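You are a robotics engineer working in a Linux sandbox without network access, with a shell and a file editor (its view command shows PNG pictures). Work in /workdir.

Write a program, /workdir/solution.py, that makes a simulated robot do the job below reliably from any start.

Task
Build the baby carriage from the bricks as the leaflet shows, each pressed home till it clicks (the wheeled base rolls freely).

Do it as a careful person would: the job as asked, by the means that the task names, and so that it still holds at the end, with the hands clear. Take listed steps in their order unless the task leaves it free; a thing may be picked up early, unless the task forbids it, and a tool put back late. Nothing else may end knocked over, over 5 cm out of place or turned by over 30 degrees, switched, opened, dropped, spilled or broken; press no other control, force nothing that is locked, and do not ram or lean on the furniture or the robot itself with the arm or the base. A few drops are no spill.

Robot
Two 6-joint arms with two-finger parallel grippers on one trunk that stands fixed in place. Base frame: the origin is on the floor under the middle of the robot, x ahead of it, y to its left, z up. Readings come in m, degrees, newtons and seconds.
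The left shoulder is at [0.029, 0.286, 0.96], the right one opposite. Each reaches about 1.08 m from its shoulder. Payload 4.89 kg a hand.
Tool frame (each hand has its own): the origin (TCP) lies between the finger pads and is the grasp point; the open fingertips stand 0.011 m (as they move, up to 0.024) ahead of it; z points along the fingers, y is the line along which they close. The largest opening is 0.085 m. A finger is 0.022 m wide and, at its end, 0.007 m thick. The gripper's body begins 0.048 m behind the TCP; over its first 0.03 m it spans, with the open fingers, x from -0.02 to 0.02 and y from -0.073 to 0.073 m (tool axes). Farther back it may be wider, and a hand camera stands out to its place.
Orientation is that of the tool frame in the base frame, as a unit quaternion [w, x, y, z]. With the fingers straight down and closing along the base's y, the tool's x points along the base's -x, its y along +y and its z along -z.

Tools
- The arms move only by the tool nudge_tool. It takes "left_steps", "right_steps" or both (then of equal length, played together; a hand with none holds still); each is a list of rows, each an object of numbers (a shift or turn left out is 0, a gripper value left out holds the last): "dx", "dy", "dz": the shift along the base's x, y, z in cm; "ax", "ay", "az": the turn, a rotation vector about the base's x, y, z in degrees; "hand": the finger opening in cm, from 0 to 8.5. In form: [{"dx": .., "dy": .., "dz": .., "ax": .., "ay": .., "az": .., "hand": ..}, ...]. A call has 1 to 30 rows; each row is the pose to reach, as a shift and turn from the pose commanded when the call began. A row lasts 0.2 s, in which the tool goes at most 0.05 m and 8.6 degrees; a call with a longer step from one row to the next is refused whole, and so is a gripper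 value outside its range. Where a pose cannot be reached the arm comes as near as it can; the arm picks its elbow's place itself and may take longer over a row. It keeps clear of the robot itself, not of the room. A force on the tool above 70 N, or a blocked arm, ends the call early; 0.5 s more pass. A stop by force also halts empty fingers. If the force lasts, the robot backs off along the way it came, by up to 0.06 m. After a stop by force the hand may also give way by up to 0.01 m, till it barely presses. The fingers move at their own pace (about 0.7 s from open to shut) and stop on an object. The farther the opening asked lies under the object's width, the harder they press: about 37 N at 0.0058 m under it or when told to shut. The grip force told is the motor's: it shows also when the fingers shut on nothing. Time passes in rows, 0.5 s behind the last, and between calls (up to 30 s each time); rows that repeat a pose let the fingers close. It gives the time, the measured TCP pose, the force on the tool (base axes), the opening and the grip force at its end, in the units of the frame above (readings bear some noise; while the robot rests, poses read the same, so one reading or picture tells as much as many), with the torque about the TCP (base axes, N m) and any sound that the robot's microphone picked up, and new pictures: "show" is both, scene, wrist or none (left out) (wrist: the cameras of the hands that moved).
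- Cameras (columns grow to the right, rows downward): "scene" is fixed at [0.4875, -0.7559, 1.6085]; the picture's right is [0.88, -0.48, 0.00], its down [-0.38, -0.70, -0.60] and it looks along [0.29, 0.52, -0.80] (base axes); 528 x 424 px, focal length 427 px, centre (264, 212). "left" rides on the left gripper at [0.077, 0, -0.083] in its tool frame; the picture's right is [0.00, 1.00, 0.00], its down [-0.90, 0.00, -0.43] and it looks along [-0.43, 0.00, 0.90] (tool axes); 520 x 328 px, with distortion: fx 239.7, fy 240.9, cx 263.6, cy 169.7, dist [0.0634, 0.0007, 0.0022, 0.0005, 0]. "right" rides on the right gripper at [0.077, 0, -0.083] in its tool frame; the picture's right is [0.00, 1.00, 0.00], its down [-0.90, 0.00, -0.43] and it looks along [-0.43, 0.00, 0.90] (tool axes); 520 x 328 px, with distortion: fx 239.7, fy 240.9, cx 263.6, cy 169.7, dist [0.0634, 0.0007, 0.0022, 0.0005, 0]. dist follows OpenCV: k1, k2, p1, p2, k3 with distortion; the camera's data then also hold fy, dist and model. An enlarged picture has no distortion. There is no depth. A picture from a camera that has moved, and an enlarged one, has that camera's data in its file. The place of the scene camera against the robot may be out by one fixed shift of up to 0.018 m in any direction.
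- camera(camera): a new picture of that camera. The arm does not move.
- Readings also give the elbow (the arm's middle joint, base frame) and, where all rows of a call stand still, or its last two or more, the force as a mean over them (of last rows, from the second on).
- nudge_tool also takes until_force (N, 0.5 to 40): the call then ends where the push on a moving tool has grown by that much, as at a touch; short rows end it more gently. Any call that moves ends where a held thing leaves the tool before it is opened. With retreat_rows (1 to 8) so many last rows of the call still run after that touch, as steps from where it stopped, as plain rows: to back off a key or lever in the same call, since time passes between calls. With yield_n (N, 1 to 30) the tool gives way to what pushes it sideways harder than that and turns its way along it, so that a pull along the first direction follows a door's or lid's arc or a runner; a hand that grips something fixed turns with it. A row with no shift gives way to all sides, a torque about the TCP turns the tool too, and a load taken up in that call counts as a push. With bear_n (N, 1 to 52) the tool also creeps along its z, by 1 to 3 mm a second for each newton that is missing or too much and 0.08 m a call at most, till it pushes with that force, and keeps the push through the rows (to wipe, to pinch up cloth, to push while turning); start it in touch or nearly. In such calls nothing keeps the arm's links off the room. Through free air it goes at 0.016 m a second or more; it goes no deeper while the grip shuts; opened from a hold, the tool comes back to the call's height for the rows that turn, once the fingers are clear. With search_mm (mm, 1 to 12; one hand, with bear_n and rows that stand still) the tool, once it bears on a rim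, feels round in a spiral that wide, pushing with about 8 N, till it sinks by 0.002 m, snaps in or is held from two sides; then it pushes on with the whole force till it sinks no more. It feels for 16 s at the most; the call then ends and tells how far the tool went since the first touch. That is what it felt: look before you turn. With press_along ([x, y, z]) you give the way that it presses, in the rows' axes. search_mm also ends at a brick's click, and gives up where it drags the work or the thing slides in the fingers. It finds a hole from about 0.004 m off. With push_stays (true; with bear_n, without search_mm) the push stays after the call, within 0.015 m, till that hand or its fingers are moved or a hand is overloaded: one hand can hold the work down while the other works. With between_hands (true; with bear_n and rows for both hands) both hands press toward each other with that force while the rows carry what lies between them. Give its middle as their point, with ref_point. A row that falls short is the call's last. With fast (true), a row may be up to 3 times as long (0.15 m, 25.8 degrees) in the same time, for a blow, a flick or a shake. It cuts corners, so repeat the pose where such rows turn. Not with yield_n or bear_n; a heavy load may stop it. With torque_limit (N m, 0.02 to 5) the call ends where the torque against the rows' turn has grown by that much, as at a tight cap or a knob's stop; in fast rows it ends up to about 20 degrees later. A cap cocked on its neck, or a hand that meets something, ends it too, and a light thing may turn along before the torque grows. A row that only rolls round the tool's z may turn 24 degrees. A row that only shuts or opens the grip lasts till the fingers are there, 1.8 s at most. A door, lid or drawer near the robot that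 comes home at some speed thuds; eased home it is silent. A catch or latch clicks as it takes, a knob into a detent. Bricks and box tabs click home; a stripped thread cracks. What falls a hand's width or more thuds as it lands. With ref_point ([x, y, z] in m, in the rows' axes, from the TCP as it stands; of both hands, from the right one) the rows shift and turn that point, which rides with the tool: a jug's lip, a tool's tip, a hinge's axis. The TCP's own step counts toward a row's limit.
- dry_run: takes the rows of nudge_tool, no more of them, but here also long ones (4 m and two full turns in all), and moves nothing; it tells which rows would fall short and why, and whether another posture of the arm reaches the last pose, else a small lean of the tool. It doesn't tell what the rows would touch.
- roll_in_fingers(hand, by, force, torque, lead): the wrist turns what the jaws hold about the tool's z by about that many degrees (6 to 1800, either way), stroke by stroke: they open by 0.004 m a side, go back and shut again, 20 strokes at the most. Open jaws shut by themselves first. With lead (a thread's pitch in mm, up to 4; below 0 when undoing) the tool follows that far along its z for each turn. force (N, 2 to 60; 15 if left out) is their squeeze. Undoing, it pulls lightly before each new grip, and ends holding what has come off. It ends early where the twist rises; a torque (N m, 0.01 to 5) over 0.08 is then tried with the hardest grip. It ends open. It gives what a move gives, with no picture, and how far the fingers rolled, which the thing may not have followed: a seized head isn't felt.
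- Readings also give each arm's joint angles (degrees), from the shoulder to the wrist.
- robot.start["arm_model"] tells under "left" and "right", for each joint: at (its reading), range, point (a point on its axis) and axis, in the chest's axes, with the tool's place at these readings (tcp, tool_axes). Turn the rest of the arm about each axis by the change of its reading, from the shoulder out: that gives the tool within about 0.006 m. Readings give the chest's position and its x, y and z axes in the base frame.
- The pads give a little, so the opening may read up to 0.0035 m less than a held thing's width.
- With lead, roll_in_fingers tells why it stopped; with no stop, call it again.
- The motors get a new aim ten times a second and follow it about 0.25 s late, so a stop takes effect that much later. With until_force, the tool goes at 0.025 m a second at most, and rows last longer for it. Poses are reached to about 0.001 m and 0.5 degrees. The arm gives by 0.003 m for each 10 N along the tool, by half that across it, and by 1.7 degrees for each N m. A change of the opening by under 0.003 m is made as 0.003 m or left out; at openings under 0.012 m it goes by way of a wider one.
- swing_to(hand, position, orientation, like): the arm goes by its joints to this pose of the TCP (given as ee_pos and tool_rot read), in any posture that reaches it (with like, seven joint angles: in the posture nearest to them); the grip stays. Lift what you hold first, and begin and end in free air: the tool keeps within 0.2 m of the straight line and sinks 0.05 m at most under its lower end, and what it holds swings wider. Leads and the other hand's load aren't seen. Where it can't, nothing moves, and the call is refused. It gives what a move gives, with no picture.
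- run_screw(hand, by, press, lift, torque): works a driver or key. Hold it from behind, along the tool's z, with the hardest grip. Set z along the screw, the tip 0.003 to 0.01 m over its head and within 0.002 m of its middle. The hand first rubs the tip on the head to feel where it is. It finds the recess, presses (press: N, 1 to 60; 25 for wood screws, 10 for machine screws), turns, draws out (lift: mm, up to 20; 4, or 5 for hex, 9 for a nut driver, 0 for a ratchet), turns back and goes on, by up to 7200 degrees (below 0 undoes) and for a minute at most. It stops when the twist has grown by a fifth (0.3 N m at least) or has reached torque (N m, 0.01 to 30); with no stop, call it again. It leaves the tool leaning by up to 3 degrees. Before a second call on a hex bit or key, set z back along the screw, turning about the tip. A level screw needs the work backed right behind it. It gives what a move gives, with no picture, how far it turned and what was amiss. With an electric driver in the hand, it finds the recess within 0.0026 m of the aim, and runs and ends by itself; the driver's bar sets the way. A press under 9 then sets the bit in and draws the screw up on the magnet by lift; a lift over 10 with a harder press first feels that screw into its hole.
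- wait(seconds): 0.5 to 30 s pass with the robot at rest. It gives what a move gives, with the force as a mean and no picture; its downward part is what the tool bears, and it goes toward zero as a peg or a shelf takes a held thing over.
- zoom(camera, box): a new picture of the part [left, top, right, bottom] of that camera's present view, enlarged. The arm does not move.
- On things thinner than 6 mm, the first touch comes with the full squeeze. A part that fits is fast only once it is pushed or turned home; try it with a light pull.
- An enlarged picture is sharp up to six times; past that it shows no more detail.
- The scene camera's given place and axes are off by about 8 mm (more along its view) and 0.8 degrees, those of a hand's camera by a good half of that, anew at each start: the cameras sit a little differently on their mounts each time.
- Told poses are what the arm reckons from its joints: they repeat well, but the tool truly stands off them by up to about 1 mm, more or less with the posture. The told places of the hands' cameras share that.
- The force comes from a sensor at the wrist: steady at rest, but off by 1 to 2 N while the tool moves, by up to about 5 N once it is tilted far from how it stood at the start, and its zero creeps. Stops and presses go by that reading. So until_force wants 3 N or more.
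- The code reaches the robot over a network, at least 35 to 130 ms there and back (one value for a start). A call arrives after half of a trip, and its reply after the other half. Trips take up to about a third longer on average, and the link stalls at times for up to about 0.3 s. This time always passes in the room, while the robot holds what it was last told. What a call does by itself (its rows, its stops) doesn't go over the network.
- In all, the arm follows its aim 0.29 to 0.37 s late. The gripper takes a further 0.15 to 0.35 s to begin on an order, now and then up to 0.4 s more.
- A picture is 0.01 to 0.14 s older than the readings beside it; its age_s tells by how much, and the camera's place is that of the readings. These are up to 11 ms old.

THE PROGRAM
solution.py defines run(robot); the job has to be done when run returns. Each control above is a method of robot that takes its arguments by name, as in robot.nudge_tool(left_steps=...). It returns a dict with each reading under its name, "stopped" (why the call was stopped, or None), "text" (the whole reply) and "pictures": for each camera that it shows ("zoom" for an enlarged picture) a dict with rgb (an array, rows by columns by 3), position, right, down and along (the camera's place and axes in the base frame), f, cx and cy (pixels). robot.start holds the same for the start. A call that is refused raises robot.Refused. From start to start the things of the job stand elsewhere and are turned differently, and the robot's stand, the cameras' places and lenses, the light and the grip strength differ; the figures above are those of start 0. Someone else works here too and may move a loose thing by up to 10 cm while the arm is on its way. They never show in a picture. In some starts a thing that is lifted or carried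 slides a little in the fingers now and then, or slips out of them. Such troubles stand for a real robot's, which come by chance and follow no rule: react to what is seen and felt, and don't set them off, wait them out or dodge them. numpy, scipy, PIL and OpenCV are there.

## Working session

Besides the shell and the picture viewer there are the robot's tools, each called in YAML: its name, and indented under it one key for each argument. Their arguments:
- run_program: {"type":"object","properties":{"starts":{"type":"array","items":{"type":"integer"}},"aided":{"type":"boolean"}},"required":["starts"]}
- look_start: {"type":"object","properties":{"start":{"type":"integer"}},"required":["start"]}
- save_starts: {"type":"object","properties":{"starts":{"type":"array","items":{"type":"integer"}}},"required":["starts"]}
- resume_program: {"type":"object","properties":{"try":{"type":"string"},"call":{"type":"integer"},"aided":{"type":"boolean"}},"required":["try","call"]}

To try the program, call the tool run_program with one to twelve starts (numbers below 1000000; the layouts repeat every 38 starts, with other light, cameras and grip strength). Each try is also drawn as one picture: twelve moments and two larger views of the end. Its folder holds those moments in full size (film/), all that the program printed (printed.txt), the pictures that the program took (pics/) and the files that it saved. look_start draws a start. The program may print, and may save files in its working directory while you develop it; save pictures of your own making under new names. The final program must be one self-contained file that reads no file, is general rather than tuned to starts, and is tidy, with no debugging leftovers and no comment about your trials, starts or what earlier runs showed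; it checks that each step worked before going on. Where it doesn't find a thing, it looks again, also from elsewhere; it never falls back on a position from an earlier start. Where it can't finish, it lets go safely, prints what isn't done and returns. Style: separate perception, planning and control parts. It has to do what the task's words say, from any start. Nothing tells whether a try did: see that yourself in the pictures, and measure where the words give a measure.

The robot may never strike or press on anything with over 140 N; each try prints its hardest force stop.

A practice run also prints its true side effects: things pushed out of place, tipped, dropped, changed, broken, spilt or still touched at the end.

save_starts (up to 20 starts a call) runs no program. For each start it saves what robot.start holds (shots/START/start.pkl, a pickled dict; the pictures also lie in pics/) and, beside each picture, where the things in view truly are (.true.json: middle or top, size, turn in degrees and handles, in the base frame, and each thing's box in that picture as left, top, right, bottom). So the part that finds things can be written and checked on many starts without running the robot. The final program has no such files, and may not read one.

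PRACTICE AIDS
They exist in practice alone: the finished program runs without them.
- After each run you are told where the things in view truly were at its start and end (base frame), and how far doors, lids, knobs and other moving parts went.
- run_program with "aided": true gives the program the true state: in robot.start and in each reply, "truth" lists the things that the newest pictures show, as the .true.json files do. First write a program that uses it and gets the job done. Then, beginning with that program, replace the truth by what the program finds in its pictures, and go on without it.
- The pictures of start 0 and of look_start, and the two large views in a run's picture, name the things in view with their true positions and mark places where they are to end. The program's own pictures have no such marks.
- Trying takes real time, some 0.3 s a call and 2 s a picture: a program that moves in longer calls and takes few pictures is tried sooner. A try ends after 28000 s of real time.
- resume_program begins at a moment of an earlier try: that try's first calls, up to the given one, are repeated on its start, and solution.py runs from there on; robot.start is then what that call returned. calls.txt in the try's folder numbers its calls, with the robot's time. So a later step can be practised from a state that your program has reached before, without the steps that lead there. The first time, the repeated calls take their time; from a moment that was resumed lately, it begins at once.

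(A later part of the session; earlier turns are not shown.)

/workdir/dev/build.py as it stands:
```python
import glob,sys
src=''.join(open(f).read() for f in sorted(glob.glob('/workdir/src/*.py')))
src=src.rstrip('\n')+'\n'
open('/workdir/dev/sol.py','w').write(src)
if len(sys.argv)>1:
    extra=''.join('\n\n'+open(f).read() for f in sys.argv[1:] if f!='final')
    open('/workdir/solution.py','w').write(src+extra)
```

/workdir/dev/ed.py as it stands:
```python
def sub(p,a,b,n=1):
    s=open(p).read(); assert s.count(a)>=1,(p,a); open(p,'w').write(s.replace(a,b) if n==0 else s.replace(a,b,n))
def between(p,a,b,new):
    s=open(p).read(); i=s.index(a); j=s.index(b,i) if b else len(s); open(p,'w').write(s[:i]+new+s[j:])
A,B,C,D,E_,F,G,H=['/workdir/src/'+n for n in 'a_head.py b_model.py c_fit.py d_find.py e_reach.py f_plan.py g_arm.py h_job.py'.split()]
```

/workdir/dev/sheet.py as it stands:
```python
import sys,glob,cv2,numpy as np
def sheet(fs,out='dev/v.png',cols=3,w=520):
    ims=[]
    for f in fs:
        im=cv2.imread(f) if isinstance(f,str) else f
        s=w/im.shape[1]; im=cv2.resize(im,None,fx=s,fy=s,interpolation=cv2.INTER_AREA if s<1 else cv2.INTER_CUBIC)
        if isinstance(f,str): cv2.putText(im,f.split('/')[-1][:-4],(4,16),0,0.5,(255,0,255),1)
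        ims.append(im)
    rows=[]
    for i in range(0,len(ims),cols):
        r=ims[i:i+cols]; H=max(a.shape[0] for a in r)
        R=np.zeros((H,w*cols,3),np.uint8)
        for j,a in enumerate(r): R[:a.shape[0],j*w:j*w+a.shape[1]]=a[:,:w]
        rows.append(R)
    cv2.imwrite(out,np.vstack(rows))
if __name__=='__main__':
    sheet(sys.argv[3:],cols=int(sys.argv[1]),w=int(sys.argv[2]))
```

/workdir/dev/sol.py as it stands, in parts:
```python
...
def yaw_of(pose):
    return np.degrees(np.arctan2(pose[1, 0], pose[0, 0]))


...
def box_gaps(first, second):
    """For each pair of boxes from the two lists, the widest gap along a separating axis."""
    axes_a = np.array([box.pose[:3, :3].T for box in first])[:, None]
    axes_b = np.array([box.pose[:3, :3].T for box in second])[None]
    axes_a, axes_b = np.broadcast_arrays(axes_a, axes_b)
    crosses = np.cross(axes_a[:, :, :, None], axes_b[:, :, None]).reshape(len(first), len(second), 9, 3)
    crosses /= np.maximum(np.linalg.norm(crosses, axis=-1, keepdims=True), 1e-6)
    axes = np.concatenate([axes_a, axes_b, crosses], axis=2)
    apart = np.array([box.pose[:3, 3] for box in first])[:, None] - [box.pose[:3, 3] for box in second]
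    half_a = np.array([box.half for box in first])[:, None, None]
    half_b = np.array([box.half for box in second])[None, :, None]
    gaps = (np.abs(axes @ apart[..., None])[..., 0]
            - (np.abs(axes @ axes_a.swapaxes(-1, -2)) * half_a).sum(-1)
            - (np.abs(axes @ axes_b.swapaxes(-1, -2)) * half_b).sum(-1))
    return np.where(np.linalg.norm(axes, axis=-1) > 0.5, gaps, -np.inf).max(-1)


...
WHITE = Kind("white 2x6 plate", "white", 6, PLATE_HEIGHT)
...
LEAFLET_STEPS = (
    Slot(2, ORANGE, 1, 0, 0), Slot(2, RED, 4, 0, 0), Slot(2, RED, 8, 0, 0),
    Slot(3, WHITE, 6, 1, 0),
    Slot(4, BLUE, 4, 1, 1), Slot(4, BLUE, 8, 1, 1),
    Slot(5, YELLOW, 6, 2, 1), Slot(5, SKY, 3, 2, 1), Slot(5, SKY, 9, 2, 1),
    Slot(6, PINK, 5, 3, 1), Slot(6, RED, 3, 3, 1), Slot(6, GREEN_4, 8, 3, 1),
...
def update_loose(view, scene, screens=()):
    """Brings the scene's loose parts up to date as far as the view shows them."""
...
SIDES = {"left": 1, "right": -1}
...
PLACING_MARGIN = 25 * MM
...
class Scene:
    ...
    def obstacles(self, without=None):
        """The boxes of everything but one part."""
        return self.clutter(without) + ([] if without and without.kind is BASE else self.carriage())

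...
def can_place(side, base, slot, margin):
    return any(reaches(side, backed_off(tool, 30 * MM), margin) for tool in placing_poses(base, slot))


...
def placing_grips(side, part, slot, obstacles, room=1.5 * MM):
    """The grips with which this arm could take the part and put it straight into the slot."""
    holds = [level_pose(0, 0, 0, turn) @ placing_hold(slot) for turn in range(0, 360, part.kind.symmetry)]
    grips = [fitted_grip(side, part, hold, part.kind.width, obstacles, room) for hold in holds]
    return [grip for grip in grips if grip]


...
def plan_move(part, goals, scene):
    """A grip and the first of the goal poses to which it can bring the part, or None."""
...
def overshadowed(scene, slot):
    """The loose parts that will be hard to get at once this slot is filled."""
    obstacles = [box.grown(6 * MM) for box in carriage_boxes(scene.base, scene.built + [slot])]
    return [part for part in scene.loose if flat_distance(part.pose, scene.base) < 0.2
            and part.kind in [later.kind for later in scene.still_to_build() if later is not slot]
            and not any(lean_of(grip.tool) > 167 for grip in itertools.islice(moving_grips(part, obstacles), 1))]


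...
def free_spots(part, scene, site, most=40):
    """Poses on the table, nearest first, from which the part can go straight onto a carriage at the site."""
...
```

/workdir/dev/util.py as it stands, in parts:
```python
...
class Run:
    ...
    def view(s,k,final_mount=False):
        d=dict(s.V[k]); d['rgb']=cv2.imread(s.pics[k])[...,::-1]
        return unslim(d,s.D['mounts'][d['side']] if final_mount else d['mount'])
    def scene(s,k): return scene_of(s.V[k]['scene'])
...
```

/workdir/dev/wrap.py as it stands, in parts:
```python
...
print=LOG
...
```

View /workdir/dev/v.png

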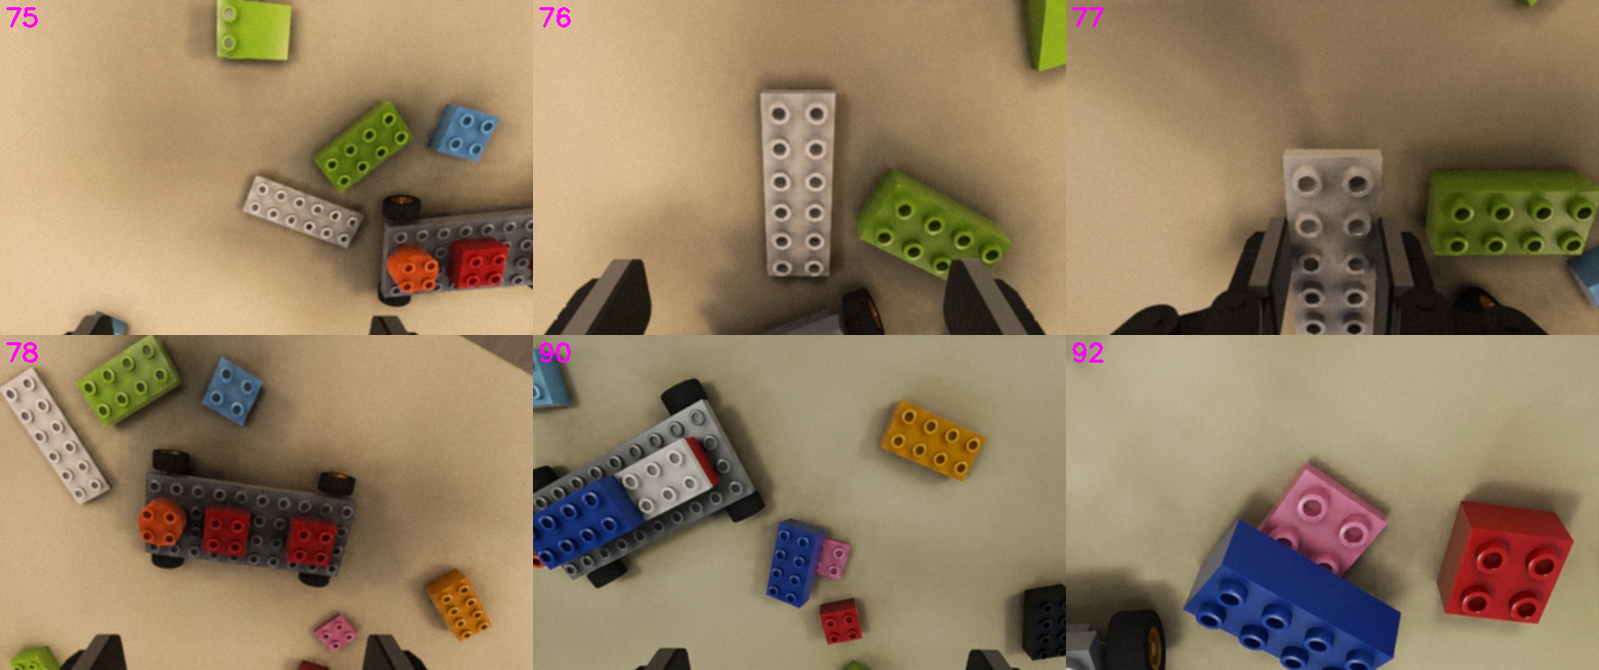

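```bash
cd /workdir; cat > dev/t34.py <<'E'
from util import *
R=Run('022_start42'); sc=R.scene(78)
slot=LEAFLET_STEPS[3]
print([(p.kind.name,p.centre) for p in sc.loose if p.kind is WHITE], sc.base[:3,3], yaw_of(sc.base))
w=[p for p in sc.loose if p.kind is WHITE][0]
print([can_place(s,sc.base,slot,PLACING_MARGIN/2) for s in SIDES])
for s in SIDES: print(s,placing_grips(s,w,slot,sc.obstacles(without=w)).__len__())
print('over',[p.kind.name for p in overshadowed(sc,slot)])
for p in overshadowed(sc,slot):
    t=time.time(); sp=free_spots(p,sc,sc.base); print(len(sp),time.time()-t); print(plan_move(p,sp,sc) is not None)
sc=R.scene(75); 
print('over75',[p.kind.name for p in overshadowed(sc,slot)])
sc=R.scene(77); print([(p.kind.name) for p in sc.loose], [ (R.V[k]['scene']['held'] or [None])[0] for k in range(74,84)])
E
python3 dev/t34.py; awk '$1>590 && $1<640' runs/022_start42/moves.txt | cut -c1-180; awk '$1>594 && $1<640' runs/022_start42/log.txt
```

```text
[('white 2x6 plate', array([ 0.757, -0.126,  0.743])), ('white 2x6 plate', array([ 0.76 , -0.14 ,  0.743]))] [0.759 0.021 0.74 ] 105.00084363403839
[True, True]
left 0
right 0
over []
over75 []
['white 2x6 plate', 'green 2x4 brick', 'light blue 2x2 brick', 'light blue 2x2 brick', 'red 2x2 brick', 'pink 2x2 plate', 'red 2x2 brick', 'green 2x2 slope', 'yellow 2x4 brick', 'blue 2x4 brick', 'blue 2x4 brick', 'green 2x3 brick', 'green 2x3 slope', 'black 2x4 brick'] [None, None, None, 'white 2x6 plate', None, None, None, 'white 2x6 plate', 'white 2x6 plate', 'white 2x6 plate']
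 594.7 #315 r 8 [  0.19  16.82  14.49   0.2    0.37 -25.45   8.5 ]  [0.7519, 0.0182, 0.9441] F [0.0, 0.0, -0.1] w 0.0852 0.0 
 606.6 #317 r 6 [  0.01 -15.95   0.     0.    -0.   -11.33   8.5 ]  [0.7527, -0.1406, 0.9448] F [0.1, 0.6, 0.3] w 0.0852 0.1 
 611.5 #319 r 6 [  0.62   0.17 -10.5   -0.    -0.    36.47   8.5 ]  [0.7583, -0.1391, 0.8397] F [-0.4, -0.2, 0.4] w 0.0852 0.1 
 614.5 #321 r 1 [0.   0.   0.   0.   0.   0.   4.55]  [0.7584, -0.1392, 0.8399] F [0.0, 0.1, 0.5] w 0.0452 0.0 
 615.7 #322 r 2 [ 0.02  0.02 -4.    0.   -0.    0.05]  [0.7583, -0.1391, 0.8003] F [-0.4, 0.0, 0.1] w 0.0452 0.0 
 617.8 #323 r 2 [-0.   0.  -3.5 -0.   0.   0. ] {'until_force': 6.0} [0.7585, -0.1391, 0.765] F [0.0, 0.3, 0.0] w 0.0452 0.1 
 619.9 #324 r 1 [0. 0. 0. 0. 0. 0. 0.]  [0.7586, -0.1391, 0.7651] F [0.0, 0.2, 0.2] w 0.0316 35.7 
 620.9 #325 r 1 [0. 0. 0. 0. 0. 0. 0.]  [0.7586, -0.1391, 0.7651] F [0.1, 0.2, 0.0] w 0.0316 35.7 
 622.0 #326 r 2 [ 0.  0.  4.  0. -0. -0.]  [0.7587, -0.1392, 0.8049] F [-0.5, -0.4, -0.4] w 0.0316 35.2 
 625.1 #327 r 12 [-1.38 21.03  4.46 -0.    0.   56.85]  [0.7445, 0.0713, 0.8492] F [0.0, -0.5, -0.2] w 0.0316 36.2 
 626.9 #329 r 2 [ 0.88 -3.53  0.    0.2   0.05  0.48]  [0.7531, 0.0359, 0.8495] F [-0.2, -0.3, 0.1] w 0.0316 35.3 
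 628.7 #330 r 1 [ 0.   0.  -2.6  0.  -0.  -0. ] {'until_force': 5.0} [0.7534, 0.0362, 0.8231] F [-0.1, 0.2, 0.4] w 0.0316 35.3 
 630.0 #332 r 1 [ 0.01  0.03 -0.2   0.19  0.   -0.34]  [0.7534, 0.0364, 0.8214] F [-0.2, -0.2, 0.4] w 0.0316 35.5 
 631.0 #333 r 1 [ 0.06 -0.03  0.    0.   -0.   -0.  ]  [0.7549, 0.0362, 0.8213] F [-0.5, -0.3, 0.3] w 0.0316 36.5 
 631.9 #334 r 1 [-0.01 -0.02  0.01  0.    0.    0.  ]  [0.7549, 0.0362, 0.8214] F [-0.6, -0.2, 0.1] w 0.0316 36.0 
 632.8 #335 r 1 [-0.01 -0.02  0.    0.    0.    0.  ]  [0.7541, 0.0355, 0.8212] F [-0.4, 0.4, 0.1] w 0.0316 35.9 
 633.7 #336 r 1 [0.03 0.02 0.01 0.   0.   0.  ]  [0.7549, 0.0359, 0.8211] F [0.1, -0.2, 0.1] w 0.0316 35.9 
 637.9 #338 r 19 [ 0.    0.   -3.69  0.    0.    0.  ] {'until_force': 34.0} [0.7548, 0.0368, 0.813] F [-0.3, 0.0, 1.6] w 0.0316 35.5 ['heard: click', 'stopped in row 16 (right han
 639.2 #339 r 1 [0.   0.   0.   0.   0.   0.   4.16]  [0.7542, 0.0358, 0.8124] F [-0.4, 0.1, 0.3] w 0.0416 0.1 
 594.7 #316 v78 trouble: no way to shift the carriage
 637.9 #338 v83   press r white 2x6 plate 34.0 OK [ 0.02 -0.18  5.07 -0.13 -0.21  0.28] low [ 1.06 -0.49 -3.03] stop True
```

```bash
cd /workdir; cat src/d_find.py
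```

```text
# =============================================================================
# Perception: finding parts and the leaflet
# =============================================================================

# The stretch of (redness, blueness) that each colour covers, with the table's colour at zero.
HUES = {
    "table": ((-0.008, 0.000), (0.015, -0.040)),
    "neutral": ((-0.020, 0.026), (-0.040, 0.070)),
    "green": ((-0.060, -0.080), (-0.150, -0.220)),
    "yellow": ((0.070, -0.120), (0.150, -0.270)),
    "orange": ((0.180, -0.140), (0.350, -0.240)),
    "red": ((0.150, -0.060), (0.600, -0.200)),
    "pink": ((0.060, 0.045), (0.200, 0.005)),
    "sky": ((-0.090, 0.080), (-0.150, 0.180)),
    "blue": ((-0.070, 0.170), (-0.140, 0.330)),
}
CHART_STEP = 2 * MM
LEAST_AGREEMENT = 0.5
LEAST_STUD_AGREEMENT = 0.36


@dataclass(eq=False)
class Part:
    kind: Kind
    pose: np.ndarray
    evidence: float = 0.0

    @property
    def centre(self):
        return transform(self.pose, self.kind.middle)

    @property
    def corners(self):
        return transform(self.pose, self.kind.corners)

    @property
    def boxes(self):
        return [box.moved(self.pose) for box in self.kind.boxes]


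def table_colour(rgb):
    """The bright, warm colour that fills most of the picture."""
    pixels = rgb[::3, ::3].reshape(-1, 3) + 1.0
    green, blue = pixels[:, 1] / pixels[:, 0], pixels[:, 2] / pixels[:, 0]
    warm = (green > 0.62) & (green < 1.1) & (blue > 0.58 * green) & (blue < 0.97 * green)
    if warm.sum() < 50:
        return np.median(pixels, 0)
    warm &= pixels[:, 1] >= np.percentile(pixels[warm, 1], 35)
    return np.median(pixels[warm & (np.abs(blue - np.percentile(blue[warm], 35, method="nearest")) < 0.06)], 0)


def colour_maps(view):
    """For each colour of a part, how well each pixel has it, from 0 to 1."""
    relative = view.smooth / table_colour(view.smooth).astype(np.float32) + 0.08
    total = relative.sum(2)
    light = np.log(total / 3)
    redness = (relative[..., 0] - relative[..., 1]) / total
    blueness = relative[..., 2] / total - 1 / 3 - 0.05 * np.clip(light, -0.3, 0.5)
    distances = []
    for (x0, y0), (x1, y1) in HUES.values():
        x, y, dx, dy = redness - x0, 2 * (blueness - y0), x1 - x0, 2 * (y1 - y0)
        share = np.clip((x * dx + y * dy) / (dx * dx + dy * dy), 0, 1)
        distances.append(np.hypot(x - share * dx, y - share * dy))
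    slack = np.maximum(0.3 * (np.hypot(redness, 2 * blueness) - 0.12), 1e-4)
    maps = dict(zip(HUES, np.clip(1 - (distances - np.min(distances, 0)) / slack, 0, 1)))
    dark = maps["table"] * (light < -1.1)
    maps["sky"], maps["blue"] = (np.maximum(maps["sky"], maps["blue"] * (light > -0.55)),
                                 np.maximum(maps["blue"], maps["sky"] * (light < -0.55)))
    maps["white"] = maps["neutral"] * (light > -0.45)
    maps["grey"] = np.maximum(maps["neutral"], dark)
    maps["black"] = np.maximum(maps["neutral"] * (light < -0.5), dark)
    return maps


def outline_mask(view, corners):
    """The pixels within the outline of a convex thing."""
    inside = np.zeros(view.size[::-1], np.uint8)
    pixels = np.clip(view.project(corners), -10000, 10000)
    return cv2.fillConvexPoly(inside, cv2.convexHull(pixels.astype(np.int32)), 1) > 0


def open_ground(view, screens=()):
    """The pixels that show neither the hand nor one of these convex things, each given by its corners."""
    hand = [box.moved(view.tool).corners() for box in hand_boxes(view.opening)[:8]]
    return ~np.any([outline_mask(view, corners) for corners in hand + list(screens)], 0)


def chart(view, values, low, high, level, step):
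    """A per-pixel map redrawn on a level rectangle, rows along y; zero where the view shows nothing."""
    x, y = np.meshgrid(np.arange(low[0], high[0], step), np.arange(low[1], high[1], step))
    pixels = view.project(np.dstack([x, y, np.full_like(x, level)])).astype(np.float32)
    return cv2.remap(values.astype(np.float32), np.clip(pixels, -9, 9999), None, cv2.INTER_LINEAR)


def outline_stencil(view, corners, centre, radius):
    """Weights that reward the outline of these corners, as seen on a chart at `centre`, and bare ground round it."""
    flat = (view.on_level(view.project(corners), centre[2]) - centre)[:, :2] / CHART_STEP + radius
    inside = np.zeros((2 * radius + 1,) * 2, np.uint8)
    cv2.fillConvexPoly(inside, cv2.convexHull((flat * 16).astype(np.int32)), 1, shift=4)
    rim = cv2.dilate(inside, np.ones((5, 5), np.uint8)) - inside
    return ((inside - 0.5 * rim) / max(inside.sum(), 1)).astype(np.float32)


def outline_matches(view, mask, free, kind, table):
    """Rough poses at which patches of the mask have the outline of an upright part."""
    corners = kind.corners
    level = table + (corners[:, 2].min() + corners[:, 2].max()) / 2
    radius = int((np.linalg.norm(corners[:, :2], axis=1).max() + 25 * MM) / CHART_STEP)
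    area = np.ptp(corners[:, 0]) * np.ptp(corners[:, 1])
    patches = cv2.morphologyEx((mask & free).astype(np.uint8), cv2.MORPH_OPEN, np.ones((3, 3), np.uint8))
    values = np.where(mask, 1.0, -1.0) * free
    for outline in cv2.findContours(patches, cv2.RETR_EXTERNAL, cv2.CHAIN_APPROX_SIMPLE)[0]:
        ground = view.on_level(outline[:, 0], level)
        low, high = ground.min(0), ground.max(0)
        share = cv2.contourArea(ground[:, :2].astype(np.float32)) / area
        if share < 0.3 or (high - low).max() > 0.45 or low[0] > WORK_AREA[1] or high[0] < WORK_AREA[0]:
            continue
        centre = (low + high) / 2
        drawn = chart(view, values, low - radius * CHART_STEP, high + (radius + 1) * CHART_STEP, level, CHART_STEP)
        yaws = np.arange(0, 180, 6)
        scores = np.array([cv2.matchTemplate(drawn, outline_stencil(
            view, transform(level_pose(*centre[:2], table, yaw), corners), centre, radius), cv2.TM_CCORR)
            for yaw in yaws])
        yield from peak_poses(scores, yaws, low, table, kind, min(4, 1 + int(share / 1.5)), 0.25)


def peak_poses(scores, yaws, low, table, kind, most, least_score):
    """The level poses at the highest peaks of a stack of charts, one chart for each yaw."""
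    near = int(0.8 * kind.width / CHART_STEP)
    for _ in range(most):
        turn, row, column = np.unravel_index(scores.argmax(), scores.shape)
        if scores[turn, row, column] < least_score:
            return
        yield level_pose(low[0] + column * CHART_STEP, low[1] + row * CHART_STEP, table, yaws[turn])
        scores[:, max(row - near, 0):row + near + 1, max(column - near, 0):column + near + 1] = -1


def stud_chart(view, free, low, high, level):
    """A level chart that is near 1 where the top of a stud shows, below 0 on other ground and 0 out of sight."""
    step = CHART_STEP / 2
    field = direction_field(chart(view, view.smooth, low, high, level, step), 0.5)
    x, y = np.meshgrid(span(6 * MM, step), span(6 * MM, step))
    ring = np.abs(np.hypot(x, y) - (STUD_RADIUS + HOLE_RADIUS) / 2) < 1.5 * MM
    angle = 2 * np.arctan2(y, x)
    rounds = sum(cv2.filter2D(field[..., axis], -1, wave(angle) * ring / ring.sum())
                 for axis, wave in enumerate((np.cos, np.sin)))
    spread = cv2.dilate(rounds, np.ones((5, 5), np.uint8))
    return (np.clip((spread - 0.25) / 0.3, -0.5, 1) * chart(view, free, low, high, level, step))[::2, ::2]


def stud_matches(view, free, kind, table):
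    """Rough poses at which the view shows the studs of an upright part, whatever its colour."""
    level = table + kind.height + STUD_HEIGHT
    ground = view.on_level(np.array(list(itertools.product((0, 1), repeat=2))) * view.size, level)
    low = np.maximum(ground.min(0)[:2], (WORK_AREA[0], -WORK_AREA[2]))
    high = np.minimum(ground.max(0)[:2], WORK_AREA[1:])
    if (high - low).min() < kind.width:
        return
    drawn = stud_chart(view, free, low, high, level).astype(np.float32)
    own = {tuple(stud) for stud in np.rint(kind.studs[:, :2] / MM)}
    round_about = {(x + dx * PITCH / MM, y + dy * PITCH / MM) for x, y in own
                   for dx, dy in ((1, 0), (-1, 0), (0, 1), (0, -1))} - own
    places = np.array([(x, y, 0) for x, y in [*own, *round_about]]) * MM
    weights = np.r_[np.ones(len(own)), np.full(len(round_about), -0.3)] / len(own)
    radius = int(np.linalg.norm(places, axis=1).max() / CHART_STEP) + 1
    yaws, scores = np.arange(0, 180, 3), []
    for yaw in yaws:
        cells = np.rint(transform(level_pose(0, 0, 0, yaw), places) / CHART_STEP).astype(int) + radius
        stencil = np.zeros((2 * radius + 1,) * 2, np.float32)
        stencil[cells[:, 1], cells[:, 0]] = weights
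        scores.append(cv2.filter2D(drawn, -1, stencil, borderType=cv2.BORDER_CONSTANT))
    for pose in peak_poses(np.array(scores), yaws, low, table, kind, 1 if kind is BASE else 4, 0.4):
        yield from (pose @ level_pose(columns * PITCH, 0, 0) for columns in (0, -1, 1))


def upper_edges(frame, pose):
    """The edges of a wireframe at this pose that show from above, however it is turned."""
    heights = transform(pose, frame.points)[:, 2]
    overhead = transform(inverse(pose), pose[:3, 3] + (0, 0, 1.0))
    level = np.abs(frame.tangents @ pose[2, :3]) < 0.9
    return frame.only((heights > heights.min() + 1 * MM) & level & ~hidden(frame.points, overhead, frame.solids))


def level_shifts(limit, step):
    return [(x, y, 0) for x in span(limit, step) for y in span(limit, step)]


def yaw_turns(yaws):
    return [(0, 0, yaw) for yaw in yaws]


def lock_part(view, kind, rough, height_known=True):
    """The part near a rough pose, with the evidence for it, or None."""
    yaws = span(9, 1.5) if kind.length > 1.7 * kind.width else np.arange(0, kind.symmetry, 5)
    poses = poses_about(rough, level_shifts(6 * MM, 1.5 * MM), yaw_turns(yaws), kind.middle)
    pose = best_pose(view, upper_edges(kind.wireframe, rough), poses, 1.5 * MM, 200)
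    frame = visible_part(view, kind.wireframe, pose)
    if len(frame.points) < 30:
        return None
    sight = (pose[:3, 3] - view.eye) / (pose[2, 3] - view.eye[2])
    shifts = [depth * sight + shift for depth in span(0 if height_known else 12 * MM, 4 * MM)
              for shift in level_shifts(1.5 * MM, 0.75 * MM)]
    pose = best_pose(view, frame, poses_about(pose, shifts, yaw_turns((-1, 0, 1)), kind.middle), 1 * MM, 300)
    pose = refine(view, frame, pose, LEVEL if height_known else UPRIGHT)
    score = agreement(view, frame, pose)
    if (score < LEAST_AGREEMENT or agreement(view, frame.only(frame.on_stud), pose) < LEAST_STUD_AGREEMENT
            or view.inside(view.project(transform(pose, kind.wireframe.points))).mean() < 0.6):
        return None
    return Part(kind, pose, (score - 0.4) * len(frame.points))


def mean_over(view, values, part):
    """The mean of a per-pixel map within the part's outline."""
    inside = outline_mask(view, part.corners)
    return values[inside].sum() / max(inside.sum(), 1)


def sight_parts(view, kinds, table, screens=(), height_known=True):
    """Every reading of the view as a part of one of these kinds; readings may overlap."""
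    colours, free = colour_maps(view), open_ground(view, screens)
    parts = []
    for kind in kinds:
        mask, roughs = colours[kind.colour] > 0, []
        if kind.colour in ("grey", "white", "black"):
            roughs += stud_matches(view, free, kind, table)
        if kind is not BASE:
            roughs += outline_matches(view, mask, free, kind, table)
        for rough in roughs:
            part = mean_over(view, mask, Part(kind, rough)) > 0.3 and lock_part(view, kind, rough, height_known)
            if part:
                part.evidence *= 0.5 + mean_over(view, colours[kind.colour], part) / 2
                parts.append(part)
    return parts


def overlap(first, second):
    return clearance(first.boxes[:1], second.boxes[:1]) < -6 * MM


def best_readings(parts):
    """Of readings that overlap, those with the most evidence."""
    chosen = []
    for part in sorted(parts, key=lambda part: -part.evidence):
        if not any(overlap(part, other) for other in chosen):
            chosen.append(part)
    return chosen


def find_leaflet(views, table):
    """The pose of the leaflet's foot, from its outline and its printed frame, or None."""
    def best(poses, frame, slack):
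        scores = sum(np.hstack([edge_support(view, frame, poses[first:first + 5000], slack * view.scale_at(poses[0, :3, 3]))
                                .sum(1) for first in range(0, len(poses), 5000)]) for view in views)
        return poses[scores.argmax()], scores.max() / len(frame.points)

    outline = leaflet_wireframe()
    foot = outline.only(np.abs(outline.tangents[:, 1]) > 0.9).only(slice(None, None, 3))
    shifts = [(x, y, 0) for x in span(0.16, 4 * MM) for y in span(0.36, 0.09)]
    pose, _ = best(poses_about(level_pose(1.02, 0, table), shifts, yaw_turns(span(36, 1.5))), foot, 2 * MM)
    shifts = [x * pose[:3, 0] + y * pose[:3, 1] for x in span(21 * MM, 3 * MM) for y in span(0.18, 3 * MM)]
    pose, _ = best(poses_about(pose, shifts, yaw_turns(span(2, 1))), outline, 2 * MM)
    pose, score = best(poses_about(pose, level_shifts(12 * MM, 1.5 * MM), yaw_turns(span(1, 0.5))), outline, 1 * MM)
    return pose if score > 0.25 else None


def find_held(view, kind, expected, screens=()):
    """The pose of the part between the fingers, which may have slid from where it is expected, or None."""
    axes = view.tool[:3, :3]

    def settle(pose):
        for _ in range(2):
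            frame = visible_part(view, kind.wireframe, pose, screens)
            pose = refine(view, frame, pose, GRIPPED, axes=axes)
        return pose, agreement(view, frame, pose)

    shifts = [axes @ (x, 0, z) for x in span(10 * MM, 1 * MM) for z in span(8 * MM, 1 * MM)]
    pivot = transform(inverse(expected) @ view.tool, (0, 0, 12 * MM))
    poses = poses_about(expected, shifts, np.outer(span(18, 3), axes[:, 1]), pivot)
    slid, slid_score = settle(best_pose(view, visible_part(view, kind.wireframe, expected, screens), poses, 1 * MM, 250))
    firm, firm_score = settle(expected)
    if max(slid_score, firm_score) < LEAST_AGREEMENT:
        return None
    return slid if slid_score > firm_score + 0.06 else firm


def wheel_contrast(view, base, screens):
    """How much darker the picture is at the wheels of a base at this pose than just before and behind them."""
    def brightness(offsets):
        points = transform(base, [(x + offset * MM, 0.93 * y, WHEEL_RADIUS) for x, y, _ in WHEELS for offset in offsets])
        pixels = view.project(points)
        x, y = pixels[view.inside(pixels) & ~hidden(points, view.eye, screens)].astype(int).T
        return view.smooth[y, x].mean() if len(x) >= len(offsets) else np.nan

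    beside, at_wheels = brightness((-26, -23, -20, 20, 23, 26)), brightness((-10, -6, -2, 2, 6, 10))
    return float(np.nan_to_num((beside - at_wheels) / (beside + at_wheels + 1), nan=0.35))


def find_carriage(view, built, expected, slack, screens=(), may_have_rolled=False):
    """The pose of the base with these slots filled, near where it is expected, or None.

    Its studs look alike from column to column, so its ends and wheels tell how far it has rolled.
    """
    whole = carriage_wireframe(tuple(built))

    def lock(rough, slack):
        frame = visible_part(view, whole, rough, screens)
        if len(frame.points) < 100:
            return rough
        poses = poses_about(rough, level_shifts(slack, 1 * MM), yaw_turns(span(slack / MM * 0.7, 1)))
        return refine(view, frame, best_pose(view, frame, poses, 1 * MM), LEVEL)

    def evidence(base):
        frame = visible_part(view, whole, base, screens)
        return ((agreement(view, frame, base) - 0.45) * len(frame.points)
                + 200 * wheel_contrast(view, base, tuple(screens) + view.hand_solids()))

    pose = lock(expected, slack)
    if may_have_rolled:
        rolled = max((pose @ level_pose(columns * PITCH, 0, 0) for columns in (-3, -2, -1, 1, 2, 3)), key=evidence)
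        if evidence(rolled) > evidence(pose) + 25:
            pose = lock(rolled, 3 * MM)
    frame = visible_part(view, whole, pose, screens)
    pose = refine(view, frame, pose, FREE)
    return pose if len(frame.points) > 100 and agreement(view, frame, pose) > LEAST_AGREEMENT else None


def slot_agreement(view, built, slot, base):
    """How well the view shows the part of this slot, one of those built, in its place."""
    screens = carriage_wireframe(tuple(other for other in built if other is not slot)).moved(base).solids
    frame = visible_part(view, slot.kind.wireframe, base @ slot.pose, screens)
    return agreement(view, frame, base @ slot.pose)


def search_carriage(view, built, last, screens=()):
    """The pose of a carriage that is up to 13 cm from where it last stood, found by its colours, or None."""
    colours = colour_maps(view)
    poses = poses_about(last, level_shifts(0.13, 6 * MM), yaw_turns(span(90, 5)))
    members = [(BASE, np.eye(4))] + [(slot.kind, slot.pose) for slot in built]
    solids = carriage_wireframe(tuple(built)).solids[:len(members)]
    scores = np.zeros(len(poses))
    for kind, pose in members:
        tops, likeness = transform(pose, kind.studs), cv2.blur(colours[kind.colour].astype(np.float32), (5, 5))
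        for top in tops[~hidden(tops + (0, 0, 1 * MM), np.array([0, 0, 10.0]), solids)]:
            pixels = view.project(poses[:, :3, :3] @ top + poses[:, :3, 3])
            x, y = np.clip(pixels, 0, view.size - 1).astype(int).T
            scores += likeness[y, x] * view.inside(pixels) * (1 if kind is BASE else 3)
    for _ in range(6):
        rough = poses[scores.argmax()]
        pose = find_carriage(view, built, rough, PITCH / 2, screens, may_have_rolled=True)
        if pose is not None:
            return pose
        scores[np.linalg.norm(poses - rough, axis=1)[:, [0, 3]] @ (0.1, 1) < 0.02] = 0
    return None


def nearest_turn(kind, pose, like):
    """Of the poses in which the part looks the same as in this one, the one turned most like another."""
    turns = [pose @ level_pose(0, 0, 0, turn) for turn in range(0, 360, kind.symmetry)]
    return max(turns, key=lambda turned: np.trace(turned[:3, :3].T @ like[:3, :3]))


def same_part(part, readings, distance):
    """The nearest reading of the part's kind within this distance, turned like the part, or None."""
    found = min((other for other in readings if other.kind is part.kind), default=None,
                key=lambda other: flat_distance(other.pose, part.pose))
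    if found is None or flat_distance(found.pose, part.pose) > distance:
        return None
    found.pose = nearest_turn(part.kind, found.pose, part.pose)
    return found


def sight_loose(view, scene, screens=()):
    """The readings of a view as parts that are still wanted and lie clear of the carriage."""
    kinds = dict.fromkeys(slot.kind for slot in scene.still_to_build())
    return [part for part in sight_parts(view, kinds, scene.table, scene.screens() + list(screens))
            if clearance(part.boxes, scene.carriage() + scene.leaflet_boxes()) > -5 * MM]


def update_loose(view, scene, screens=()):
    """Brings the scene's loose parts up to date as far as the view shows them."""
    free = open_ground(view, scene.screens() + list(screens))

    def in_sight(part):
        return view.inside(view.project(part.corners), 2).all() and mean_over(view, free, part) > 0.7

    unseen = [part for part in scene.loose if not in_sight(part)]
    readings = sight_loose(view, scene, screens)
    for part in scene.loose:
        if part not in unseen and not same_part(part, readings, 5 * MM):
            readings += filter(None, [lock_part(view, part.kind, part.pose)])
    seen = [part for part in best_readings(readings)
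            if in_sight(part) or view.inside(view.project(part.corners)).all()
            and not any(overlap(part, other) for other in unseen)]
    scene.loose = seen + [part for part in unseen if not any(overlap(part, other) for other in seen)]
```

```bash
cd /workdir; cat src/c_fit.py
```

```text
# =============================================================================
# Perception: fitting wireframes to pictures
# =============================================================================

LEVEL = np.array([1.0, 1.0, 0.0, 0.0, 0.0, 1e3])
UPRIGHT = np.array([1.0, 1.0, 1.0, 0.0, 0.0, 1e3])
FREE = np.array([1.0, 1.0, 1.0, 2.0, 2.0, 1e3])
GRIPPED = np.array([2 * MM, 1 * MM, 2 * MM, 0.5, 1.0, 2.0])


class View:
    """An enlarged picture from a hand camera.  `mount` corrects the camera's told pose."""

    def __init__(self, picture, tool, opening, mount):
        self.rgb = np.ascontiguousarray(picture["rgb"])
        self.focal = float(picture["f"])
        self.centre = np.array([picture["cx"], picture["cy"]], float) - 0.5
        self.size = np.array(self.rgb.shape[1::-1])
        self.told = np.eye(4)
        axes = np.c_[picture["right"], picture["down"], picture["along"]]
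        self.told[:3, :3] = Rotation.from_matrix(axes).as_matrix()
        self.told[:3, 3] = picture["position"]
        self.tool, self.opening, self.mount = tool, opening, mount
        self.smooth = cv2.GaussianBlur(self.rgb.astype(np.float32), (0, 0), 0.8)
        self.fields = {}

    @property
    def camera(self):
        return self.told @ self.mount

    @property
    def eye(self):
        return self.camera[:3, 3]

    def project(self, points):
        local = transform(inverse(self.camera), points)
        return self.centre + self.focal * local[..., :2] / np.maximum(local[..., 2:], 1e-3)

    def rays(self, pixels):
        flat = (np.asarray(pixels, float) - self.centre) / self.focal
        return np.concatenate([flat, np.ones_like(flat[..., :1])], -1) @ self.camera[:3, :3].T

    def on_level(self, pixels, height):
        """Where the lines of sight through these pixels meet a level plane."""
        rays = self.rays(pixels)
        return self.eye + rays * (height - self.eye[2]) / np.minimum(rays[..., 2:], -1e-3)

    def inside(self, pixels, border=0):
        return ((pixels >= border) & (pixels <= self.size - 1 - border)).all(-1)

    def scale_at(self, point):
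        """Pixels per metre at that point."""
        return self.focal / max(transform(inverse(self.camera), point)[2], 0.02)

    def hand_solids(self):
        return tuple(box.grown(1 * MM).moved(self.tool).planes() for box in hand_boxes(self.opening)[:8])

    def normals(self, frame):
        """The picture's unit normals of the edges of a wireframe in the base frame."""
        step = self.project(frame.points + 0.1 * MM * frame.tangents) - self.project(frame.points)
        return step[:, ::-1] * (1, -1) / np.maximum(np.linalg.norm(step, axis=1, keepdims=True), 1e-9)

    def directions(self, blur):
        blur = round(max(blur, 0.5) * 2) / 2
        if blur not in self.fields:
            self.fields[blur] = direction_field(self.smooth, blur)
        return self.fields[blur]


def direction_field(rgb, blur):
    """Per pixel, the direction across the edges about it as (cos, sin) of its double angle.

    The length is near 1 at a clean edge and near 0 on bare or muddled ground.
    """
    dx, dy = cv2.Scharr(rgb, -1, 1, 0, scale=1 / 32), cv2.Scharr(rgb, -1, 0, 1, scale=1 / 32)
    xx, yy, xy = (cv2.GaussianBlur(term.sum(2), (0, 0), blur) for term in (dx * dx, dy * dy, dx * dy))
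    energy = xx + yy
    floor = 3 * np.median(np.r_[energy[energy > 0], 0]) + 1.0
    return np.dstack([xx - yy, 2 * xy]) / (energy + floor)[..., None]


def visible_part(view, frame, pose, screens=()):
    """The wireframe's points that the view shows at this pose, with other solids in the way."""
    world = transform(pose, frame.points)
    seen = view.inside(view.project(world), 3)
    eye = transform(inverse(pose), view.eye)
    seen[seen] = ~hidden(frame.points[seen], eye, frame.solids)
    seen[seen] = ~hidden(world[seen], view.eye, tuple(screens) + view.hand_solids())
    return frame.only(seen)


def edge_support(view, frame, poses, blur):
    """For each pose and point of a wireframe, from -1 to 1, whether the picture has such an edge there."""
    poses = np.asarray(poses).reshape(-1, 4, 4)
    field = view.directions(blur)
    local = inverse(view.camera) @ poses
    rotation = local[:, :3, :3].swapaxes(1, 2).astype(np.float32)
    points = frame.points.astype(np.float32) @ rotation + local[:, None, :3, 3].astype(np.float32)
    tangents = frame.tangents.astype(np.float32) @ rotation
    flat = points[..., :2] / np.maximum(points[..., 2:], 1e-3)
    along = tangents[..., :2] - flat * tangents[..., 2:]
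    pixels = np.rint(view.centre + view.focal * flat).astype(np.int32)
    found = field[np.clip(pixels[..., 1], 0, view.size[1] - 1), np.clip(pixels[..., 0], 0, view.size[0] - 1)]
    x, y = along[..., 0], along[..., 1]
    support = ((y * y - x * x) * found[..., 0] - 2 * x * y * found[..., 1]) / (x * x + y * y + 1e-9)
    return support * view.inside(pixels)


def best_pose(view, frame, poses, slack, most_points=400):
    """Of many poses, the one whose edges the picture shows best, each edge within about `slack`."""
    frame = frame.only(slice(None, None, 1 + len(frame.points) // most_points))
    blur = slack * view.scale_at(poses[0][:3, 3]) / 2
    scores = np.hstack([edge_support(view, frame, poses[first:first + 1000], blur).sum(1)
                        for first in range(0, len(poses), 1000)])
    return poses[int(np.argmax(scores))]


def poses_about(pose, shifts, turns, pivot=(0, 0, 0)):
    """The pose, turned about its point `pivot` by each of the turns and moved by each of the shifts."""
    about = transform(pose, pivot)
    turned = np.array([make_pose(about, turn) @ shifted(pose, -about) for turn in turns])
    poses = np.repeat(turned[None], len(shifts), 0)
    poses[:, :, :3, 3] += np.asarray(shifts)[:, None]
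    return poses.reshape(-1, 4, 4)


def edge_offsets(view, frame, reach):
    """From each point of a wireframe in the base frame, the way to the edge near it: normals, pixels, weights."""
    pixels, normals = view.project(frame.points), view.normals(frame)
    steps = span(reach + 1.5, 0.5)
    samples = pixels[:, None] + steps[:, None] * normals[:, None]
    profile = 0
    for side in (-1.0, 0.0, 1.0):
        at = (samples + side * normals[:, None, ::-1] * (1, -1)).astype(np.float32)
        profile += cv2.remap(view.smooth, at, None, cv2.INTER_CUBIC, borderMode=cv2.BORDER_REPLICATE) / 3
    slope = np.linalg.norm(profile[:, 2:] - profile[:, :-2], axis=2)
    before, peak, after = slope[:, :-2], slope[:, 1:-1], slope[:, 2:]
    merit = np.where((peak >= before) & (peak > after), peak * np.exp(-0.5 * (steps[2:-2] / reach) ** 2), 0)
    rows, best = np.arange(len(pixels)), merit.argmax(1)
    before, peak, after = before[rows, best], peak[rows, best], after[rows, best]
    offsets = steps[2:-2][best] + 0.25 * (after - before) / np.maximum(2 * peak - before - after, 1e-6)
    weights = np.where(merit[rows, best] > 0, peak ** 2 / (peak ** 2 + 6.0 ** 2), 0)
    return normals, offsets, weights


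def motion_rows(view, points, normals, about):
    """How the points move along their normals, in pixels, per shift (m) and turn (rad) about a point."""
    camera = view.camera
    local = transform(inverse(camera), points)
    depth = local[:, 2:]
    pull = view.focal / depth * np.c_[normals, -(normals * local[:, :2] / depth).sum(1)] @ camera[:3, :3].T
    return np.c_[pull, np.cross(points - about, pull)]


def robust_weights(offsets, weights, reach):
    return weights / (1 + (offsets / max(reach / 3, 0.5)) ** 2)


def refine(view, frame, pose, freedom, reaches=(1.2, 0.8, 0.6, 0.5, 0.4, 0.4), axes=np.eye(3)):
    """Pulls a wireframe onto the picture's edges.

    `freedom` tells how far it may be off along and about the axes (m, degrees); `reaches` tell how
    far from each point its edge is sought, in mm, round after round.
    """
    if len(frame.points) < 12:
        return pose
    spread = np.r_[freedom[:3], np.radians(freedom[3:])]
    both = np.kron(np.eye(2), axes)
    stiffness = both @ np.diag(1 / np.maximum(spread, 1e-6) ** 2) @ both.T
    gone = np.zeros(6)
    for reach in reaches:
        placed = frame.moved(pose)
        about = placed.points.mean(0) if freedom[2] > 0 else pose[:3, 3]
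        reach = max(reach * MM * view.scale_at(about), 1.5)
        normals, offsets, weights = edge_offsets(view, placed, reach)
        rows = motion_rows(view, placed.points, normals, about)
        step = np.zeros(6)
        for _ in range(3):
            trust = robust_weights(offsets - rows @ step, weights, reach) * 0.2
            step = np.linalg.solve(rows.T @ (rows * trust[:, None]) + stiffness,
                                   rows.T @ (offsets * trust) - stiffness @ gone)
        gone += step
        pose = make_pose(about + step[:3], np.degrees(step[3:])) @ shifted(pose, -about)
    return pose


def agreement(view, frame, pose):
    """How well, from 0 to 1, the picture shows the visible part of a wireframe at this pose."""
    if len(frame.points) < 12:
        return 0.0
    return float(edge_support(view, frame, pose, 0.2 * MM * view.scale_at(pose[:3, 3])).mean())


def solve_mount(kind, sightings, table=None):
    """The camera's offset on its mount, from (view, fitted pose) pairs of one part that lies still.

    Returns the offset, the part's pose and the misfit of each pair.  `table` is the table's height, if felt.
    """
    marks = kind.studs[[0, 1, -2, -1]]
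    seen = [transform(inverse(view.camera) @ pose, marks) for view, pose in sightings]
    first = sightings[0][1]

    def misfits(values):
        mount, pose = make_pose(values[:3], values[3:6]), level_pose(*values[6:])
        return np.array([transform(view.told @ mount, points) - transform(pose, marks)
                         for (view, _), points in zip(sightings, seen)])

    def cost(values):
        return np.r_[misfits(values).ravel() / (0.5 * MM), values[:3] / (5 * MM), values[3:6] / 0.5,
                     0 if table is None else (values[8] - table) / (0.1 * MM)]

    values = least_squares(cost, np.r_[np.zeros(6), first[:3, 3], yaw_of(first)], x_scale="jac").x
    return make_pose(values[:3], values[3:6]), level_pose(*values[6:]), np.abs(misfits(values)).max((1, 2))
```

```bash
cd /workdir; cat > dev/t34.py <<'E'
from util import *
R=Run('022_start42')
for k in range(73,82):
    sc=R.scene(k); print(k,[(p.centre*1000,round(yaw_of(p.pose))) for p in sc.loose if p.kind is WHITE], R.V[k]['scene']['held'] and 'held')
sc=R.scene(75); update_loose(R.view(75),sc); print([(p.centre*1000,round(yaw_of(p.pose)),p.evidence) for p in sc.loose if p.kind is WHITE])
sc=R.scene(76); update_loose(R.view(76),sc); print([(p.centre*1000,round(yaw_of(p.pose)),p.evidence) for p in sc.loose if p.kind is WHITE])
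E
python3 dev/t34.py; cat dev/e12.py
```

```text
73 [(array([ 748.028, -219.81 ,  742.957]), 144)] None
74 [(array([ 748.028, -219.81 ,  742.957]), 144)] None
75 [] None
76 [(array([ 757.236, -126.036,  742.957]), 78)] None
77 [(array([ 756.941, -125.725,  742.957]), 78)] held
78 [(array([ 756.941, -125.725,  742.957]), 78), (array([ 760.   , -140.   ,  742.957]), 48)] None
79 [(array([ 760.   , -140.   ,  742.957]), 48)] None
80 [(array([ 759.333, -139.671,  742.957]), 48)] None
81 [] held
[(array([ 757.236, -126.036,  742.957]), 78, np.float64(302.7252101179945))]
[(array([ 756.942, -125.726,  742.957]), 78, np.float64(318.5039399325518)), (array([ 756.941, -125.725,  742.957]), 78, np.float64(318.5039399325518))]
# drop carried parts on purpose and let the normal recovery deal with them
_rng=[None]; DROPS=[0]; DONE=set()
_ph=Builder.press_home
def _drop(self,slot):
    if _rng[0] is None: _rng[0]=np.random.default_rng(int(self.arms['left'].lens['rgb'].sum()))
    r=_rng[0]; arm=self.working; sc=self.scene
    if slot in DONE or DROPS[0]>=5 or r.random()>0.4: DONE.add(slot); return _ph(self,slot)
    DONE.add(slot); DROPS[0]+=1
    goal=approach_pose(arm.side,sc.base,slot)
    for _ in range(200):
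        s=r.uniform(0.1,1.0); pt=arm.aim[:3,3]*(1-s)+goal[:3,3]*s; pt[2]+=r.uniform(-.02,.02)
        T=tool_pose(pt,tool_angles(arm.aim)[0]+r.uniform(-60,60),r.choice([-58,-50,45,35]),r.uniform(-12,12))
        bx=arm_boxes(arm.side,T,.06)+[b.moved(T) for b in self.held.boxes]
        if reaches(arm.side,T) and clearance(bx,sc.obstacles())>.012 and lowest(bx)>sc.table+.02: break
    else: return _ph(self,slot)
    self.travel(T); LOG('DROP',slot.kind.name,T[:3,3]*1000,tool_angles(T))
    arm.set_fingers(arm.opening+.012); arm.set_fingers(0); self.focus=T[:3,3].copy()
    self.check_grip()
    return _ph(self,slot)
Builder.press_home=_drop
```

```bash
cd /workdir; python3 - <<'E'
import sys; sys.path.insert(0,'dev')
from ed import *
sub(A,"""    crosses /= np.maximum(np.linalg.norm(crosses, axis=-1, keepdims=True), 1e-6)
""","""    lengths = np.linalg.norm(crosses, axis=-1, keepdims=True)
    crosses /= np.where(lengths > 1e-4, lengths, np.inf)
""")
E
python3 dev/build.py dev/wrap.py; python3 dev/t34.py | tail -2; grep -n "light blue\|offset" runs/022_start50/log.txt | cut -c1-200; grep -h "FAIL" runs/0{19,20,21,22}*/log.txt | wc -l;  grep -h " OK " runs/0{19,20,21,22}*/log.txt | wc -l
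```

```text
[(array([ 757.236, -126.036,  742.957]), 78, np.float64(302.7252101179945))]
[(array([ 756.942, -125.726,  742.957]), 78, np.float64(318.5039399325518))]
1: 112.2 #57 v25 moving the light blue 2x2 brick
16: 524.8 #303 v71 DROP light blue 2x2 brick [693.3   35.02 832.68] [-41.36  45.     2.4 ]
17: 527.7 #305 v71 trouble: the light blue 2x2 brick slipped out of the fingers
18: 530.6 #307 v72 looking for: light blue 2x2 brick
19: 551.6 #317 v77    stray light blue 2x2 brick 5 at [735.13  21.92 749.55] fit [729.86  23.38 755.35] lean 90 low -0.0 score 0.32
20: 551.6 #317 v77 standing up the light blue 2x2 brick
23: 627.8 #351 v81   press r light blue 2x2 brick 23.6 OK [-0.23 -0.1   5.2   0.65 -0.15  0.25] low [-0.36 -0.09 -0.21] stop True
24: 647.5 #363 v83 DROP light blue 2x2 brick [844.56 -25.32 837.87] [-9.85 45.   -4.78]
25: 651.0 #365 v83 trouble: the light blue 2x2 brick slipped out of the fingers
26: 654.0 #367 v84 looking for: light blue 2x2 brick
27: 672.5 #377 v89    stray light blue 2x2 brick 5 at [921.42 -79.39 749.55] fit [918.4  -78.48 754.2 ] lean 177 low 0.1 score 0.32
28: 672.5 #377 v89 standing up the light blue 2x2 brick
31: 722.5 #395 v90 looking for: light blue 2x2 brick
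32: 742.5 #405 v95    stray light blue 2x2 brick 5 at [923.99 109.86 749.55] fit [920.7  112.45 754.77] lean 90 low -0.7 score 0.36
33: 742.5 #405 v95 standing up the light blue 2x2 brick
36: 796.8 #437 v99   press l light blue 2x2 brick 23.6 FAIL [-0.01 -0.3   5.12  0.06 -0.34  0.32] low [-0.15  0.27  4.12] stop True
37: 796.8 #438 v100      offset [ 0.03 -1.11  4.01  0.2  -0.26  0.25] held [-4.68 -0.14 -0.11]
38: 798.2 #440 v101      offset [ 0.25 -1.1   7.33  0.11 -0.36  0.27] held [-4.28 -0.29 -0.14]
39: 811.0 #449 v103   press l light blue 2x2 brick 25.1 FAIL [ 0.07 -0.03  5.42 -0.09 -0.22  0.23] low [-0.17  0.35  3.8 ] stop True
40: 811.0 #450 v104      offset [-0.41 -1.13  3.86  0.09 -0.06 -0.  ] held [-4.33 -0.12 -0.09]
41: 812.4 #452 v105      offset [-0.35 -1.08  6.79  0.16 -0.1  -0.05] held [-4.39 -0.14 -0.13]
42: 825.1 #461 v107   press l light blue 2x2 brick 26.6 FAIL [ 0.44 -0.06  4.81 -0.13 -0.47  0.31] low [0.03 0.66 3.8 ] stop True
43: 825.1 #462 v108      offset [-0.1  -1.32  3.96  0.09 -0.27 -0.21] held [-4.72 -0.29 -0.06]
44: 826.5 #464 v109      offset [-0.05 -1.24  6.99  0.01 -0.36 -0.21] held [-4.8  -0.38 -0.04]
45: 840.2 #474 v111   press l light blue 2x2 brick 28.1 FAIL [-0.21  0.36  5.62  0.   -0.29 -0.03] low [-0.82 -0.05  3.02] stop True
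46: 840.2 #475 v112      offset [ 0.06 -0.39  2.8   0.1  -0.4   0.13] held [-4.71  0.3  -0.13]
47: 844.6 #476 v112   press l light blue 2x2 brick 40.0 OK [ 0.06 -0.39  2.8   0.1  -0.4   0.13] low [-0.08 -0.18 -3.77] stop True
50: 909.8 #517 v121      offset [ 0.18  1.    3.45  0.16  0.01 -0.18] held [-0.59 -0.2   0.08]
51: 911.3 #519 v122      offset [ 0.28  0.89  7.09  0.09 -0.09 -0.2 ] held [-0.44 -0.14  0.01]
58:1070.1 #617 v141      offset [-0.02  0.43 -0.16  0.65 -0.39  0.53] held [ 1.07 -1.16  0.43]
35
345
```

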